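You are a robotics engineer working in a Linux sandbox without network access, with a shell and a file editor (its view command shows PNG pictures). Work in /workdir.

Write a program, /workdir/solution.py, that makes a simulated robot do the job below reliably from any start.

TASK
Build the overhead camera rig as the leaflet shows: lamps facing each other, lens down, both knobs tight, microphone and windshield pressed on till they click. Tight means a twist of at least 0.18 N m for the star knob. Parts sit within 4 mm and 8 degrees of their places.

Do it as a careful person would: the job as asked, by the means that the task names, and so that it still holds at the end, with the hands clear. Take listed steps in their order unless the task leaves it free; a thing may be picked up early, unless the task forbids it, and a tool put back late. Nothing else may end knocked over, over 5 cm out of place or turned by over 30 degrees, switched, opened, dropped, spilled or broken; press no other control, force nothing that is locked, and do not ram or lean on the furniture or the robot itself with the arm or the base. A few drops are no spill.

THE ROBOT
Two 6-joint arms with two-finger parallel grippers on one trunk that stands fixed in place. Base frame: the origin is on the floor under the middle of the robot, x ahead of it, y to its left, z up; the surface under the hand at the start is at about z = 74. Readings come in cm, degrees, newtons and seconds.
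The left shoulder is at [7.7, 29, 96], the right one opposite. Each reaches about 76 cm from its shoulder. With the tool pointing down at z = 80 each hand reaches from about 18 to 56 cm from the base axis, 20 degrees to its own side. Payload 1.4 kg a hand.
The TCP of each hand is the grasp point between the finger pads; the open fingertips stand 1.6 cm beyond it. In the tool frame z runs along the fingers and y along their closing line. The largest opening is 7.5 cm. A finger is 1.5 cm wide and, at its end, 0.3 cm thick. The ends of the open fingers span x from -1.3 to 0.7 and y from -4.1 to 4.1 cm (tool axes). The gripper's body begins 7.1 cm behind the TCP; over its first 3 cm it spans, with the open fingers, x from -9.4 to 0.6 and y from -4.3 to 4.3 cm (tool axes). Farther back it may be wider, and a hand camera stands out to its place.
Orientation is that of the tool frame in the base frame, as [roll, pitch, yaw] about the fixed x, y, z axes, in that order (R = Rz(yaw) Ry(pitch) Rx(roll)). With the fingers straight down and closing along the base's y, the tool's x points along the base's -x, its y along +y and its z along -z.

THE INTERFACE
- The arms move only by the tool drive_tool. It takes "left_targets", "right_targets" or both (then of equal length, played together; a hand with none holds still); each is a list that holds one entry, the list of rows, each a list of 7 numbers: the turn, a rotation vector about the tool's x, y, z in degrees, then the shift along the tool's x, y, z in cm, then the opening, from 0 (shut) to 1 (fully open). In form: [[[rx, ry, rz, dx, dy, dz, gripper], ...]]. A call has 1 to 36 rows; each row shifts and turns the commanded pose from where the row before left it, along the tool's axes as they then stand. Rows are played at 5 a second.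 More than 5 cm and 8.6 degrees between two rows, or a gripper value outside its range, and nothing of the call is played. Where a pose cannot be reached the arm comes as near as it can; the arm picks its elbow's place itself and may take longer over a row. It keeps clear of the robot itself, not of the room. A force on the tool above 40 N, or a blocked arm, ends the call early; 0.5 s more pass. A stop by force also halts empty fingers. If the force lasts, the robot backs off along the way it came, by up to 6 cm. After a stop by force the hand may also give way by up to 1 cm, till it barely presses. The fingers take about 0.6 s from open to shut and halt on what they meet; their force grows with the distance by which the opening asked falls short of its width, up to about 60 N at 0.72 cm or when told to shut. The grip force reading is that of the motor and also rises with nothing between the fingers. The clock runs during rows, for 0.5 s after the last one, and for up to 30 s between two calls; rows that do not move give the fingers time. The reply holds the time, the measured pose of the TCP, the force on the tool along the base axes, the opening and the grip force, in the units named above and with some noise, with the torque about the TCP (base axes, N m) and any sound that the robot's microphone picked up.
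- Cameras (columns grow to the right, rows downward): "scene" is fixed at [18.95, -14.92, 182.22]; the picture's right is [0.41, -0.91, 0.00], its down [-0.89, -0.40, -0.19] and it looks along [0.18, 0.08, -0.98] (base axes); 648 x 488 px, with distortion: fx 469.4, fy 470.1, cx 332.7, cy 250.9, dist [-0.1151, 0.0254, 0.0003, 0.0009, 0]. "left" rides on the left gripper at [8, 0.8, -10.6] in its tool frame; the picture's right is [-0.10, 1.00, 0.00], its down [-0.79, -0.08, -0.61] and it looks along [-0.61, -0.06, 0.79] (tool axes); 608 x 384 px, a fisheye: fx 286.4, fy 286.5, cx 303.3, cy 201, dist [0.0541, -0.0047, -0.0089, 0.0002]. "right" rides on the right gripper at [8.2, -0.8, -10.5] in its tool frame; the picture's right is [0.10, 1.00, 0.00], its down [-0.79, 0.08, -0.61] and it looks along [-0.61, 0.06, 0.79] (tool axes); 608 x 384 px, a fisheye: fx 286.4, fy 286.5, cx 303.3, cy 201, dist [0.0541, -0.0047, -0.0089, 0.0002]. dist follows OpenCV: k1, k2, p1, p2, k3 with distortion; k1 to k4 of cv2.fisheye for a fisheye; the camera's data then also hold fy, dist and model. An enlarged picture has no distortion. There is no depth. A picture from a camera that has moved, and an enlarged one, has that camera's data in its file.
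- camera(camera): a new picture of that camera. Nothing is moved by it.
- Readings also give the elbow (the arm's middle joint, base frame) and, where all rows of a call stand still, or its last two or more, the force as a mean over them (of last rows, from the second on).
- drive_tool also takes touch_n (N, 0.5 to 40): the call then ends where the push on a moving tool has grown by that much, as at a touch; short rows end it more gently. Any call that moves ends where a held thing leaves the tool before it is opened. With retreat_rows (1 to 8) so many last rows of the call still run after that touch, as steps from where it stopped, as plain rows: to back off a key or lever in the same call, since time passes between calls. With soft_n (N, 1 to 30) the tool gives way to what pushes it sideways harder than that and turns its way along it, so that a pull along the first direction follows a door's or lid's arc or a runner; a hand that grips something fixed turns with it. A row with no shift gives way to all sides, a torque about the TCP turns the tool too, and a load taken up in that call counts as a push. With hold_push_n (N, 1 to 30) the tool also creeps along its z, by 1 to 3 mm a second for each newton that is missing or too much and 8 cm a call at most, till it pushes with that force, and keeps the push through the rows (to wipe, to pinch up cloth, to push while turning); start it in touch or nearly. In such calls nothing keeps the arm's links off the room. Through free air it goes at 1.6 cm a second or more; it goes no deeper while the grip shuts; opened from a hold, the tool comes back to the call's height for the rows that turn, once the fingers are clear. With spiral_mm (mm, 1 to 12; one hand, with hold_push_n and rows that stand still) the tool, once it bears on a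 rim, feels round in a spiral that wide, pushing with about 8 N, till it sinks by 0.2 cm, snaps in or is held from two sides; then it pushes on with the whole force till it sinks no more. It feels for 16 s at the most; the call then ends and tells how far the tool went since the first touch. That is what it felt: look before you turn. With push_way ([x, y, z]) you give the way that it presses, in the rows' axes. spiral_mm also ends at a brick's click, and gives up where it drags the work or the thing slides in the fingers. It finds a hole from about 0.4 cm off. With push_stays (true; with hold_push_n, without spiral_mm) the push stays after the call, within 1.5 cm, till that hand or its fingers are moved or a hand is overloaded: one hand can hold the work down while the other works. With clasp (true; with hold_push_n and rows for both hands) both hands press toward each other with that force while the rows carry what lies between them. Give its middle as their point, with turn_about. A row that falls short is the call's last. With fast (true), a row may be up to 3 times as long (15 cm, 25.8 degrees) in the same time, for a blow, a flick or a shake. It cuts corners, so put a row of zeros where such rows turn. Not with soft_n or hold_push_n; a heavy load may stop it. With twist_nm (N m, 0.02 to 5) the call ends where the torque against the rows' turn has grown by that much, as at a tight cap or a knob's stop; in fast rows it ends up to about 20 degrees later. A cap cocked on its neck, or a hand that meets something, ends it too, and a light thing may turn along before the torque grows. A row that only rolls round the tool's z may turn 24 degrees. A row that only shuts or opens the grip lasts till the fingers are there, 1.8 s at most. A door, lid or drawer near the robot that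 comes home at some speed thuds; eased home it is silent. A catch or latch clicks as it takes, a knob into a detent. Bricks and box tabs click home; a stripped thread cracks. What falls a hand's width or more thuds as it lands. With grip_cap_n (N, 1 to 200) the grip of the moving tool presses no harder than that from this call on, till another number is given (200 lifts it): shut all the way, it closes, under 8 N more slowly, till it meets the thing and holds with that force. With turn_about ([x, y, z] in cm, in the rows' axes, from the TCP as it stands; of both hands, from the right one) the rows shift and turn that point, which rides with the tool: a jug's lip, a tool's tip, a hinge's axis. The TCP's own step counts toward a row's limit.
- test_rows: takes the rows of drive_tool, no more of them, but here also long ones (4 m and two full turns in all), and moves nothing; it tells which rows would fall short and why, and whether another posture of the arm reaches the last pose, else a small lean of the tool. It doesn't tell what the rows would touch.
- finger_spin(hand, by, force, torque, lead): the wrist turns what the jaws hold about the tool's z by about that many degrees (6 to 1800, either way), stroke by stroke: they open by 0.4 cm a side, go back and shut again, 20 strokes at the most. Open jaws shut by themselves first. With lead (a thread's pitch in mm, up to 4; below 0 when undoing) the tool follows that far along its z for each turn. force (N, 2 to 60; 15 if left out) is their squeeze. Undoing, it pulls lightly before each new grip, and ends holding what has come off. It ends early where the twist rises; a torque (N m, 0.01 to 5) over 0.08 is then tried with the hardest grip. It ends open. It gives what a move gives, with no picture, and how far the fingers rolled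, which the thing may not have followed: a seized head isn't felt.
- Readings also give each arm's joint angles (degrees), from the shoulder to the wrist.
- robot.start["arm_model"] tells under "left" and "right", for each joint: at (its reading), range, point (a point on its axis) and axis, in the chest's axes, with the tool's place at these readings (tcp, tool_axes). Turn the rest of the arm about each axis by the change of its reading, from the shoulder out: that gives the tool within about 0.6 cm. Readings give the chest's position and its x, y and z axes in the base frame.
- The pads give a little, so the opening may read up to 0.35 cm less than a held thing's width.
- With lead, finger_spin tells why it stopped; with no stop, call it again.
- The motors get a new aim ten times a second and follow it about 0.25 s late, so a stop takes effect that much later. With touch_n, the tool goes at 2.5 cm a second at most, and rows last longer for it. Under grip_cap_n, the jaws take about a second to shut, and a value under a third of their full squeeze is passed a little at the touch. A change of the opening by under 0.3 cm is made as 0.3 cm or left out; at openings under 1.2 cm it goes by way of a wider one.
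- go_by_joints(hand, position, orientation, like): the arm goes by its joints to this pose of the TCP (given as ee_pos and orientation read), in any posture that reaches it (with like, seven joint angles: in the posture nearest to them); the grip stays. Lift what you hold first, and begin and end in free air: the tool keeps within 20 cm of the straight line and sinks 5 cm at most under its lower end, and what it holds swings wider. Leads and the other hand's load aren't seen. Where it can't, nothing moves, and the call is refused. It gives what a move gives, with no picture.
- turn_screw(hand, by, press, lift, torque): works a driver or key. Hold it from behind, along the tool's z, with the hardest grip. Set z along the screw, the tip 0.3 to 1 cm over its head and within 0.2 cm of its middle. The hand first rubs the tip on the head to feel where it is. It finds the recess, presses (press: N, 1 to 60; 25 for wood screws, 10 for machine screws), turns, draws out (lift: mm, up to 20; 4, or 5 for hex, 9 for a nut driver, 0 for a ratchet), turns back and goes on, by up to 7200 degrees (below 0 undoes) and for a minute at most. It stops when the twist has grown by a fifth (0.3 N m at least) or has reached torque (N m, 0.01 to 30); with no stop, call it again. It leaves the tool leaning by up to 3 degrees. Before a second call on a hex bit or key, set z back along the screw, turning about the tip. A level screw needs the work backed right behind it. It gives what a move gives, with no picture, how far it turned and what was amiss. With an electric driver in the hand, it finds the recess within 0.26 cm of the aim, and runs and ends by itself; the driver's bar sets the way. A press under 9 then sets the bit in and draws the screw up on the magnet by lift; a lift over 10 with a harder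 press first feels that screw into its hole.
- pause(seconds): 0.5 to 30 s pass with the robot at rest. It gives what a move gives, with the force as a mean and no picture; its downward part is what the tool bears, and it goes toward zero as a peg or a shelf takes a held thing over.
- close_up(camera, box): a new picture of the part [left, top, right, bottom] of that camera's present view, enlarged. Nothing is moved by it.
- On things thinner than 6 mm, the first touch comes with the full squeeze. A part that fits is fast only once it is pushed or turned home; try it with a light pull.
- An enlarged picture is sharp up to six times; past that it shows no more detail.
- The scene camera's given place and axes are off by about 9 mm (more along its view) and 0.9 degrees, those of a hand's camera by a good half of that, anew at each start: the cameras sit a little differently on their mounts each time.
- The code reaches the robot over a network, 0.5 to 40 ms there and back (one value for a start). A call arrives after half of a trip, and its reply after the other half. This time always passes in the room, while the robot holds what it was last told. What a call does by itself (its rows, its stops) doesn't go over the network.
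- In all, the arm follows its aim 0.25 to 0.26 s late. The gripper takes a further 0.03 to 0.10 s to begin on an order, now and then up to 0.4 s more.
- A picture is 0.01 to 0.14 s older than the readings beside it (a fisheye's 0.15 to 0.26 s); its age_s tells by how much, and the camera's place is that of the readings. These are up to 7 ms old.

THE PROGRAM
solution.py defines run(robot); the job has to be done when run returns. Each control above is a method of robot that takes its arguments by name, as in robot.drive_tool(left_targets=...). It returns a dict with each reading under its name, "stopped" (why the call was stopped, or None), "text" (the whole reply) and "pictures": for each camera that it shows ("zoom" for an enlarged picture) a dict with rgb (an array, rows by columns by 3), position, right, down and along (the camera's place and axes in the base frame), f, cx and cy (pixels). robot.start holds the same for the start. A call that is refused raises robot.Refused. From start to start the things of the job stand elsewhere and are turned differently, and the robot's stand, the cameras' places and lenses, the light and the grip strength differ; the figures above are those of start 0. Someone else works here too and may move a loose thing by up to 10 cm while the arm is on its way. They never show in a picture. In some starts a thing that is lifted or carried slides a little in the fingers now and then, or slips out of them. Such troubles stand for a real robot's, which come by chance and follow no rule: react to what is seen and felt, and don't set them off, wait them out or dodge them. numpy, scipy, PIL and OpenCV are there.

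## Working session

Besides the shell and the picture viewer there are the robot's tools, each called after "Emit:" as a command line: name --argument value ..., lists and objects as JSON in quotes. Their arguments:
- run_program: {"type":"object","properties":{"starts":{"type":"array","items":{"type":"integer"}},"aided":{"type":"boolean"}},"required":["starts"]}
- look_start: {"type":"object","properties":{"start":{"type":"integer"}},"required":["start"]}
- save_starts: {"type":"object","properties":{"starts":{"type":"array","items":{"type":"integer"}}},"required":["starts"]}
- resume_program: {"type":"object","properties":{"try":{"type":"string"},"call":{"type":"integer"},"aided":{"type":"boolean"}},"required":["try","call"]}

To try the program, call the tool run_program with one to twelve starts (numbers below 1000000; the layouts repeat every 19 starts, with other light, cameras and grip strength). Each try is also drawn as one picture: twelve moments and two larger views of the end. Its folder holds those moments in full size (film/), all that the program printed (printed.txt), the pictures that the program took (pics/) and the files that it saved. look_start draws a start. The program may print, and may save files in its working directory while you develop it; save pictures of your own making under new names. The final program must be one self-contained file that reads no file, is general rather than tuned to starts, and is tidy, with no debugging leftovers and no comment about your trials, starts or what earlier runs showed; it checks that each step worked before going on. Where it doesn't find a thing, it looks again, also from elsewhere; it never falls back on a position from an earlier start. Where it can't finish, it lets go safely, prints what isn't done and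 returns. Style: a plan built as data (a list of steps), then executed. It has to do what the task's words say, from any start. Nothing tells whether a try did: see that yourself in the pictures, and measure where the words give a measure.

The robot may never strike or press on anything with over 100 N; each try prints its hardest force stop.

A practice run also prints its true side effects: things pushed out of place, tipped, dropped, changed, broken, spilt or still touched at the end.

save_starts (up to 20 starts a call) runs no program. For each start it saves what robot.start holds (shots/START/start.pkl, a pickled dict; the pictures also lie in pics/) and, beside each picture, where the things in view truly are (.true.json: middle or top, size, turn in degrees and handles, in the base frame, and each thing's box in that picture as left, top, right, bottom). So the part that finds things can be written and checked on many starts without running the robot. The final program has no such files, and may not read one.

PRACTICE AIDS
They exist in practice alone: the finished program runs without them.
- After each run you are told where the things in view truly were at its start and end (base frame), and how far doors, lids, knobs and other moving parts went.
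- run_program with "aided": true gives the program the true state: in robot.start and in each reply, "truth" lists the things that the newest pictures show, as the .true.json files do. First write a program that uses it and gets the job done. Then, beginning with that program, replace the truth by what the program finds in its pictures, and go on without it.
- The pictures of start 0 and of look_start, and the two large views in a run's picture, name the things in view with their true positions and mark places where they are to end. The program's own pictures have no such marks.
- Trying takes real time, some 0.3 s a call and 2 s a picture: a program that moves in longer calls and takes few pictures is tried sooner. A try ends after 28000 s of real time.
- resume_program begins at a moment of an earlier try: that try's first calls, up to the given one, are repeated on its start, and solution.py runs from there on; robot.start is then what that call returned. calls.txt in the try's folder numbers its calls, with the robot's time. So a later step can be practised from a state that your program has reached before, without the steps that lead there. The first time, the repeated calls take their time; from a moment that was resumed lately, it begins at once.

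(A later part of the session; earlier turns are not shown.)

```bash
cd /workdir && grep -v -E "lash|locate|settle|relax|checkpoint" runs/037_start180/log.txt | cut -c1-200 | sed 's/  */ /g; s/\b0\./\./g' | uniq | head -90
```

```text
[349 0s] == orange filter
[349 0s] best pose inf
[349 0s] MISHAP the orange filter cannot be put there as it is held
[349 0s] best pose inf
[349 0s] MISHAP the orange filter cannot be put there as it is held
[349 0s] best pose inf
[383 418s] rig .89 .74 [ .02 -.04 -. -. . -.01]
[383 418s] best pose inf
[383 418s] MISHAP the orange filter cannot be put there as it is held
[383 418s] best pose inf
[383 418s] MISHAP the orange filter cannot be put there as it is held
[383 418s] best pose inf
[383 418s] best pose .42
[386 425s] measure orange filter [.76 .89] .69 moved [ .51 -.01 .38 -.41 1.33 .42] right [ . -. .01 .01 -.02 -.02]
[395 431s] trials [.89 .74 .87]
[395 431s] measure lamp [.86 .96] .69 moved [-.06 .09 -.02 .52 .25 .46] left [-.22 -.15 .22 .03 .15 .03] right [-.21 .03 -.02 .09 .02 -.06]
[395 431s] seated [-.06 -.01 . -.04 -.22 .08]
[432 473s] trials [.84 .83 .82 .82 .82 .81 .77 .83]
[432 473s] rig .82 .35 [ .04 . -. -. . -.05]
[432 473s] orange filter [ 37.7 -29.6] score 1.00 support .18
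[432 473s] orange filter [ 41.3 -23.9] score 1.00 support .09
[432 473s] trials [.9 .87]
[432 473s] orange filter [28.1 -8.5] score .35 support .88
[432 473s] orange filter [28.11 -8.48] .31
[432 473s] lookout right 546 1.28 1.0 21.65
[435 483s] trials [1. .98]
[435 483s] measure orange filter [.92 .9 ] .92 moved [-.08 -.02 -.18 -.19 .21 -.04] right [-.03 -.01 -.16 .07 .25 -.07]
[435 483s] leg right 49.6 width 4.2 lean 15.28 105.0 hold [. 1.69 4.9 ] via [ 28. -19.1 74.15]
[439 489s] measure orange filter [.82 .58] .68 moved [-.04 .01 -.1 -.01 .02 -. ] right [-.11 .05 .09 -.05 -.11 -.07]
[443 495s] shut 4.09 for 4.2
[445 498s] best pose 3.42
[448 502s] measure orange filter [.69 .72] .67 moved [-.07 -.05 .05 -.78 .4 .15] right [-.01 . . . . .02]
[453 509s] lookout right 540 1.26 1.0 24.34
[456 513s] measure orange filter [.8 .86] .76 moved [ .21 -. .21 .01 .16 -.07] right [ .02 .02 -.03 .05 .01 .02]
[456 513s] leg right 26.13 width 4.2 lean 35.01 55.0 hold [-. -1.69 5.66] via None
[460 519s] measure orange filter [.91 .76] .91 moved [-.11 -. .06 -.03 -.05 .01] right [-.01 -.01 -. -.02 .02 -.03]
[465 526s] shut 4.09 for 4.2
[467 529s] >> stopped in row 5 (right hand): the held thing left the tool; the commanded pose is now the measured one
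[467 529s] MISHAP the arm was stopped: stopped in row 5 (right hand): the held thing left the tool; the commanded pose is now the measured one
[467 529s] best pose 4.7
[468 536s] lookout left 295 1.41 1.0 27.38
[473 540s] trials [.22 .15 .16 .07 .15 .2 .12 .2 .27 .11 .15 .12 .18 .22]
[473 540s] measure orange filter [.42 .86 .92] .15 moved [ .21 .05 -1.94 -1.27 .47 .32] left [ .09 -.09 .26 .21 -.2 -.13] right [ .02 -.09 . -.19 -.01 .05]
[473 540s] MISHAP the orange filter is not seen in the hand
[476 552s] trials [.87 .91 .85]
[476 552s] measure lamp [.91 .86] .74 moved [-.04 .01 -.14 .11 -.32 -.33] left [ .03 -.16 .31 .18 -.19 .03]
[476 552s] seated [-.1 . -.13 .07 -.55 -.25]
[480 552s] trials [.21 .24 .19]
[480 552s] measure orange filter [.27 .8 .86] .24 moved [ .01 .05 .56 -2.19 -.51 .64] left [-.01 .11 .08 .28 .01 .02] right [ .13 .04 . -.34 -.26 -.63]
[480 552s] lookout left 304 1.07 1.0 31.5
[485 558s] trials [.18 .26 .16]
[485 558s] measure orange filter [.24 .82 .87] .14 moved [ .27 -.13 .67 .59 .02 .63] left [-.1 .06 .2 .31 .14 .03] right [ .08 .04 .04 -.2 -.19 -.42]
[485 558s] lookout right 588 1.57 1.0 17.68
[490 562s] trials [.28 .21 .26]
[490 562s] measure orange filter [.23 .86 .92] .15 moved [ .16 .16 -.28 5.23 2.3 .92] left [-.2 .05 .28 .53 .05 .34] right [ .01 -.01 .12 .25 .01 -.03]
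[522 602s] rig .9 .8 [ .01 .01 -. -. . .08]
[522 602s] orange filter [ 37.6 -29.5] score 1.00 support .14
[522 602s] orange filter [ 41.4 -23.9] score 1.00 support .14
[522 602s] orange filter None 0
[522 602s] MISHAP the orange filter is not found
[524 602s] trials [.08 .05 .06]
[524 602s] measure orange filter [.05 .89 .96] .05 moved [-.11 -.13 -. .98 -.45 -3.26] left [-.22 -.13 .26 .05 .11 .09]
[524 602s] lookout left 537 1.52 1.0 22.53
[527 610s] trials [.45 .32 .43]
[527 610s] measure orange filter [.41 .86 .82] .41 moved [ .01 -.45 -.16 -1.45 1.58 .68] left [ .01 .02 .19 .13 -.13 .07]
[527 610s] lookout right 377 .55 1.0 37.35
[532 613s] trials [.43 .36 .41]
[532 613s] measure orange filter [.44 .87 .84] .24 moved [ .32 -.44 -.2 -1.46 .47 .15] left [ .02 .03 .16 .2 -.11 .12] right [ .01 .02 .17 .17 -.04 -.09]
[570 658s] trials [.84 .82 .81 .83 .8 .81 .78]
[570 658s] rig .82 .13 [ .07 .03 -. . . .07]
[570 658s] orange filter [ 37.5 -29.7] score 1.00 support .13
[570 658s] orange filter [ 41.2 -23.8] score 1.00 support .10
[570 658s] trials [.87 .85]
[570 658s] orange filter [ 27.7 -19.2] score .45 support .85
[570 658s] orange filter [ 27.71 -19.2 ] .39
[570 658s] lookout right 544 1.32 1.0 21.33
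[573 667s] trials [.8 .78]
[573 667s] measure orange filter [.84 .82] .69 moved [ .06 -.01 .14 .12 .27 -.04] right [-. -.07 -.13 .19 .08 -.1 ]
[573 667s] MISHAP the orange filter is out of reach
```

```bash
cd /workdir && export OMP_NUM_THREADS=1 && cat dev/src/e_find.py && python dev/sn.py 037_start180 439 460 573 -c 2 -w 1600
```

```text
# ---------------------------------------------------------------------------- finding things

# Ranges of log brightness, log red/green and log blue/green, each relative to the table's.
CLASSES = {
    'table': ((-.75, .5), (-.055, .055), (-.055, .055)), 'black': ((-4, -.58), (-.1, .45), (-.2, .35)),
    'pale': ((-.6, 2), (.06, .33), (-.1, .25)), 'pink': ((-.4, 1), (.42, .8), (-.12, .15)),
    'red': ((-2, 0), (.75, 3), (-.4, .4)), 'yellow': ((-1, 1), (.2, .6), (-3, -.6)),
    'wood': ((-1.3, .4), (.25, .85), (-.9, -.13)), 'blue': ((-2, 1), (-2, .35), (.26, 3)),
    'plate': ((-1, -.15), (.15, .27), (.08, .19))}
CELL = .5
FLOOR_PLAN = np.arange(15, 85, CELL), np.arange(-72, 66, CELL)


def hidden(view, arms):
    """A mask of the pixels in which the robot may be in the way."""
    pixels = grid(*[np.arange(0, n, 4) + 1.5 for n in view.lens.size[::-1]])[..., ::-1]
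    camera, own = view.camera.world, view.lens.rays(pixels.reshape(-1, 2))
    rays = own @ camera[:3, :3].T
    mask = (cast(view.hand, camera[:3, 3], rays)[3] >= 0) | (own[:, 2] < .52)
    for arm in arms:
        if arm is not view.arm:
            centres, radii = arm.bulk()[:, :3] - camera[:3, 3], arm.bulk()[:, 3]
            mask |= ((centres ** 2).sum(1) - np.maximum(rays @ centres.T, 0) ** 2 < radii ** 2).any(1)
    mask = ndimage.binary_dilation(mask.reshape(pixels.shape[:2]))
    return cv2.resize(mask.astype(np.float32), tuple(view.lens.size.tolist()))


def classify(view, arms):
    """An image with one channel for each colour class and a last one that tells where the room is seen."""
    seen = hidden(view, arms) < .1
    rgb = cv2.GaussianBlur(np.float32(view.rgb), (0, 0), .7) + 8
    features = np.log(np.dstack([rgb.mean(2), rgb[..., 0] / rgb[..., 1], rgb[..., 2] / rgb[..., 1]]))
    spots = view.pixels(grid(np.arange(28, 62), np.arange(-50, 50), [TABLE]).reshape(-1, 3))
    spots = spots[view.lens.shows(spots) & (sample(seen.astype(np.float32), spots) > .5)]
    tints = sample(features, spots)
    like = length(tints[::10, None, 1:] - tints[:, 1:]) < .05
    features -= np.median(tints[like[like.sum(1).argmax()]], axis=0)
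    masks = [cv2.inRange(features, *np.transpose(ranges)) > 0 for ranges in CLASSES.values()]
    return (np.dstack([*masks, seen]) & seen[..., None]).astype(np.uint8) * 255


def spot_rig(view):
    """Where a wide view alone puts the rig, going by its pink mat; None if it is not seen well."""
    count, labels, stats, _ = cv2.connectedComponentsWithStats(view.classes[..., list(CLASSES).index('pink')].copy())
    if count < 2:
        return None
    pixels = np.argwhere(labels == 1 + stats[1:, cv2.CC_STAT_AREA].argmax())[:, ::-1]
    eye, rays = view.camera.world[:3, 3], view.lens.rays(pixels) @ view.camera.world[:3, :3].T
    points = eye + rays * (TABLE + MAT - eye[2]) / np.minimum(rays[:, 2:], -.1)
    middle, (width, depth), yaw = cv2.minAreaRect(points[:, :2].astype(np.float32))
    yaw = (yaw + 90 * (width > depth) + 90) % 180 - 90
    best, support = None, .55
    for nudge in (0, 6, -6):
        rig = Thing(BASE, at(*middle, TABLE) @ rz(yaw + nudge) @ at(.57))
        result = fit([view], [rig], [], {rig: spread(rig, 3, 5)}, (2.5, 1.6, 1, .6, .4, .25, .15))
        if result.support[rig] > support:
            best, support = rig.T, result.support[rig]
    return best


class Evidence:
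    """For each cell of the space above the table: the share of the wide views that show each colour class there.

    The rig's base counts as a raised part of the table. Where `foreign` things stand, no part is sought."""

    def __init__(self, views, rig, foreign):
        self.views = views
        self.cells = grid(*FLOOR_PLAN, TABLE + CELL * np.arange(18)).astype(np.float32)
        self.on_rig = rig.shape.distance(apply(inv(rig.world), self.cells[:, :, 1])) < 0
        self.cells[self.on_rig] += MAT * UP
        self.taken = np.zeros(self.cells.shape[:3], bool)
        votes = np.zeros((*self.taken.shape, len(CLASSES) + 1), np.float32)
        for view, (cells, tally) in product(views, zip(self.cells, votes)):
            pixels = view.pixels(cells)
            weight = view.lens.shows(pixels) / length(cells - view.camera.world[:3, 3]) ** 2
            tally += sample(view.classes, pixels) * np.float32(weight)[..., None]
        self.share = dict(zip(CLASSES, np.moveaxis(votes[..., :-1] / (votes[..., -1:] + .005), -1, 0)))
        plate = self.on_rig[..., None] * self.share['plate']
        self.share['table'] += self.on_rig[..., None] * self.share['pink'] + plate
        self.share.update({name: (self.share[name] - plate).clip(0) for name in ('black', 'pale')})
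        bare = np.argwhere(ndimage.binary_opening(self.share['table'][..., 0] > .5, np.ones((7, 7))))
        outline = cv2.convexHull(bare[:, ::-1].astype(np.int32))
        top = cv2.fillConvexPoly(np.zeros(self.taken.shape[:2], np.uint8), outline, 1)
        self.top = (ndimage.binary_erosion(top, iterations=2) & ~foreign)[..., None]

    def take(self, thing):
        """Marks the cells that a known thing accounts for."""
        near = length(self.cells - thing.middle) < thing.shape.radius + 1
        self.taken[near] |= thing.shape.distance(apply(inv(thing.world), self.cells[near])) < .6

    def best_views(self, point, count=7):
        """The nearest of the views that show a point."""
        def shown(view):
            pixel = view.pixels(point[None])
            return view.lens.shows(pixel, 8)[0] and sample(view.classes, pixel)[0, -1] > 127
        return sorted(filter(shown, self.views), key=lambda view: length(view.camera.world[:3, 3] - point))[:count]

    def guesses(self, kind, count=8):
        """Places where the cells within a thing would have its colours and those around it the table's.

        Gives a score and the likely poses for each of the best places."""
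        pad, (nx, ny) = int(kind.shape.radius / CELL) + 5, self.cells.shape[:2]
        free = ~self.taken & self.top
        free[self.on_rig, :2] = free[self.on_rig, 2:3]
        inner = sum(self.share[name] for name in kind.colours).clip(0, 1) * free
        inner *= np.sqrt((2.5 * ndimage.maximum_filter(self.share[kind.colours[0]], 3)).clip(0, 1))
        outer = np.maximum(np.maximum.accumulate((2 * self.share['table']).clip(0, 1), axis=2), .7 * ~free)
        inner, outer = [np.pad(np.moveaxis(a, 2, 0), [(0, 0), (pad, pad), (pad, pad)]) for a in (inner, outer)]

        def mean(layers, points):
            cells = np.round(points / CELL).astype(int) + [pad, pad, 0]
            return sum(layers[k, i:i + nx, j:j + ny] for i, j, k in cells) / len(cells)

        scores, yaws, random = [], [], np.random.default_rng(0)
        for rest in kind.rests:
            corners = apply(rest, kind.shape.bounds)
            low, high = corners.min(0) - [1.5, 1.5, 0], np.minimum(corners.max(0) + 1.5, [99, 99, 8.5])
            points = random.uniform(low, high, (6000, 3))
            distance = kind.shape.outside(apply(inv(rest), points))
            within, around = points[distance < -.1][:90], points[(distance > .8) & (distance < 1.5)][:60]
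            turns = np.arange(0, kind.period(rest), min(20, 45 / kind.shape.radius))
            stack = [mean(inner, apply(rz(a), within)) * mean(outer, apply(rz(a), around)) for a in turns]
            scores.append(np.max(stack, 0).ravel())
            yaws.append(turns[np.argmax(stack, 0)].ravel())
        scores, spots = np.array(scores) * self.top.ravel(), self.cells[:, :, 0].reshape(-1, 3)
        for _ in range(count):
            near = length(spots - spots[scores.max(0).argmax()]) < 3
            best = (scores * near).argmax(1)
            yield scores.max(), [pose(spots[i]) @ rz(yaw[i] + flip) @ rest
                                 for i, score, yaw, rest in zip(best, scores, yaws, kind.rests)
                                 if score[i] > .8 * scores.max()
                                 for flip in (0, 180) if not flip or kind.folds % 2 or abs(rest[2, 2]) < .99]
            scores[:, near] = 0

    def clutter(self):
        """The height of whatever else stands in each column of cells, and where the table is bare."""
        clear = self.share['table'] > .15
        bare = clear[..., 0] | ndimage.binary_dilation(self.taken.any(2), iterations=4)
        bare = ~ndimage.binary_opening(~bare, np.ones((2, 2)))
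        on_table = np.maximum.accumulate(ndimage.binary_opening(bare, np.ones((5, 5))), axis=0)
        things = on_table & ~bare
        height = np.where(clear.any(2), CELL * clear.argmax(2), 14.0) * things
        labels = ndimage.label(height > 9)[0]
        leaflet = (labels > 0) & (np.bincount(labels.ravel())[labels] > 150 / CELL ** 2)
        height[leaflet] = np.minimum(1.5 + 2.1 * CELL * np.cumsum(leaflet, axis=0), 35)[leaflet]
        height[:, ~on_table.any(0)] = 99
        return height, bare & on_table


def best_fit(views, things, others, priors, reaches, poses, enough=1.0):
    """Fits with the first thing starting from each of several poses, and keeps the best outcome.

    It ends once every picture bears the thing out `enough`. Gives the fit, and the poses that did nearly as well."""
    thing, starts, trials = things[0], {frame: frame.T for frame in priors}, []
    for thing.T in poses:
        for frame, T in starts.items():
            frame.T = T
        result = fit(views, things, others, {**priors, thing: thing.stance(thing)}, reaches)
        trials.append((result.support[thing] + .02 * (not trials), result, {frame: frame.T for frame in (thing, *priors)}))
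        if result.poorest[thing] > enough:
            break
    note('      trials', np.array([trial[0] for trial in trials[:14]]), level=3 + (len(trials) < 2))  #dbg
    trials.sort(key=lambda trial: -trial[0])
    support, result, ends = trials[0]
    for frame, T in ends.items():
        frame.T = T
    return result, [ends[thing] for other, _, ends in trials[1:] if other > .7 * support]
```

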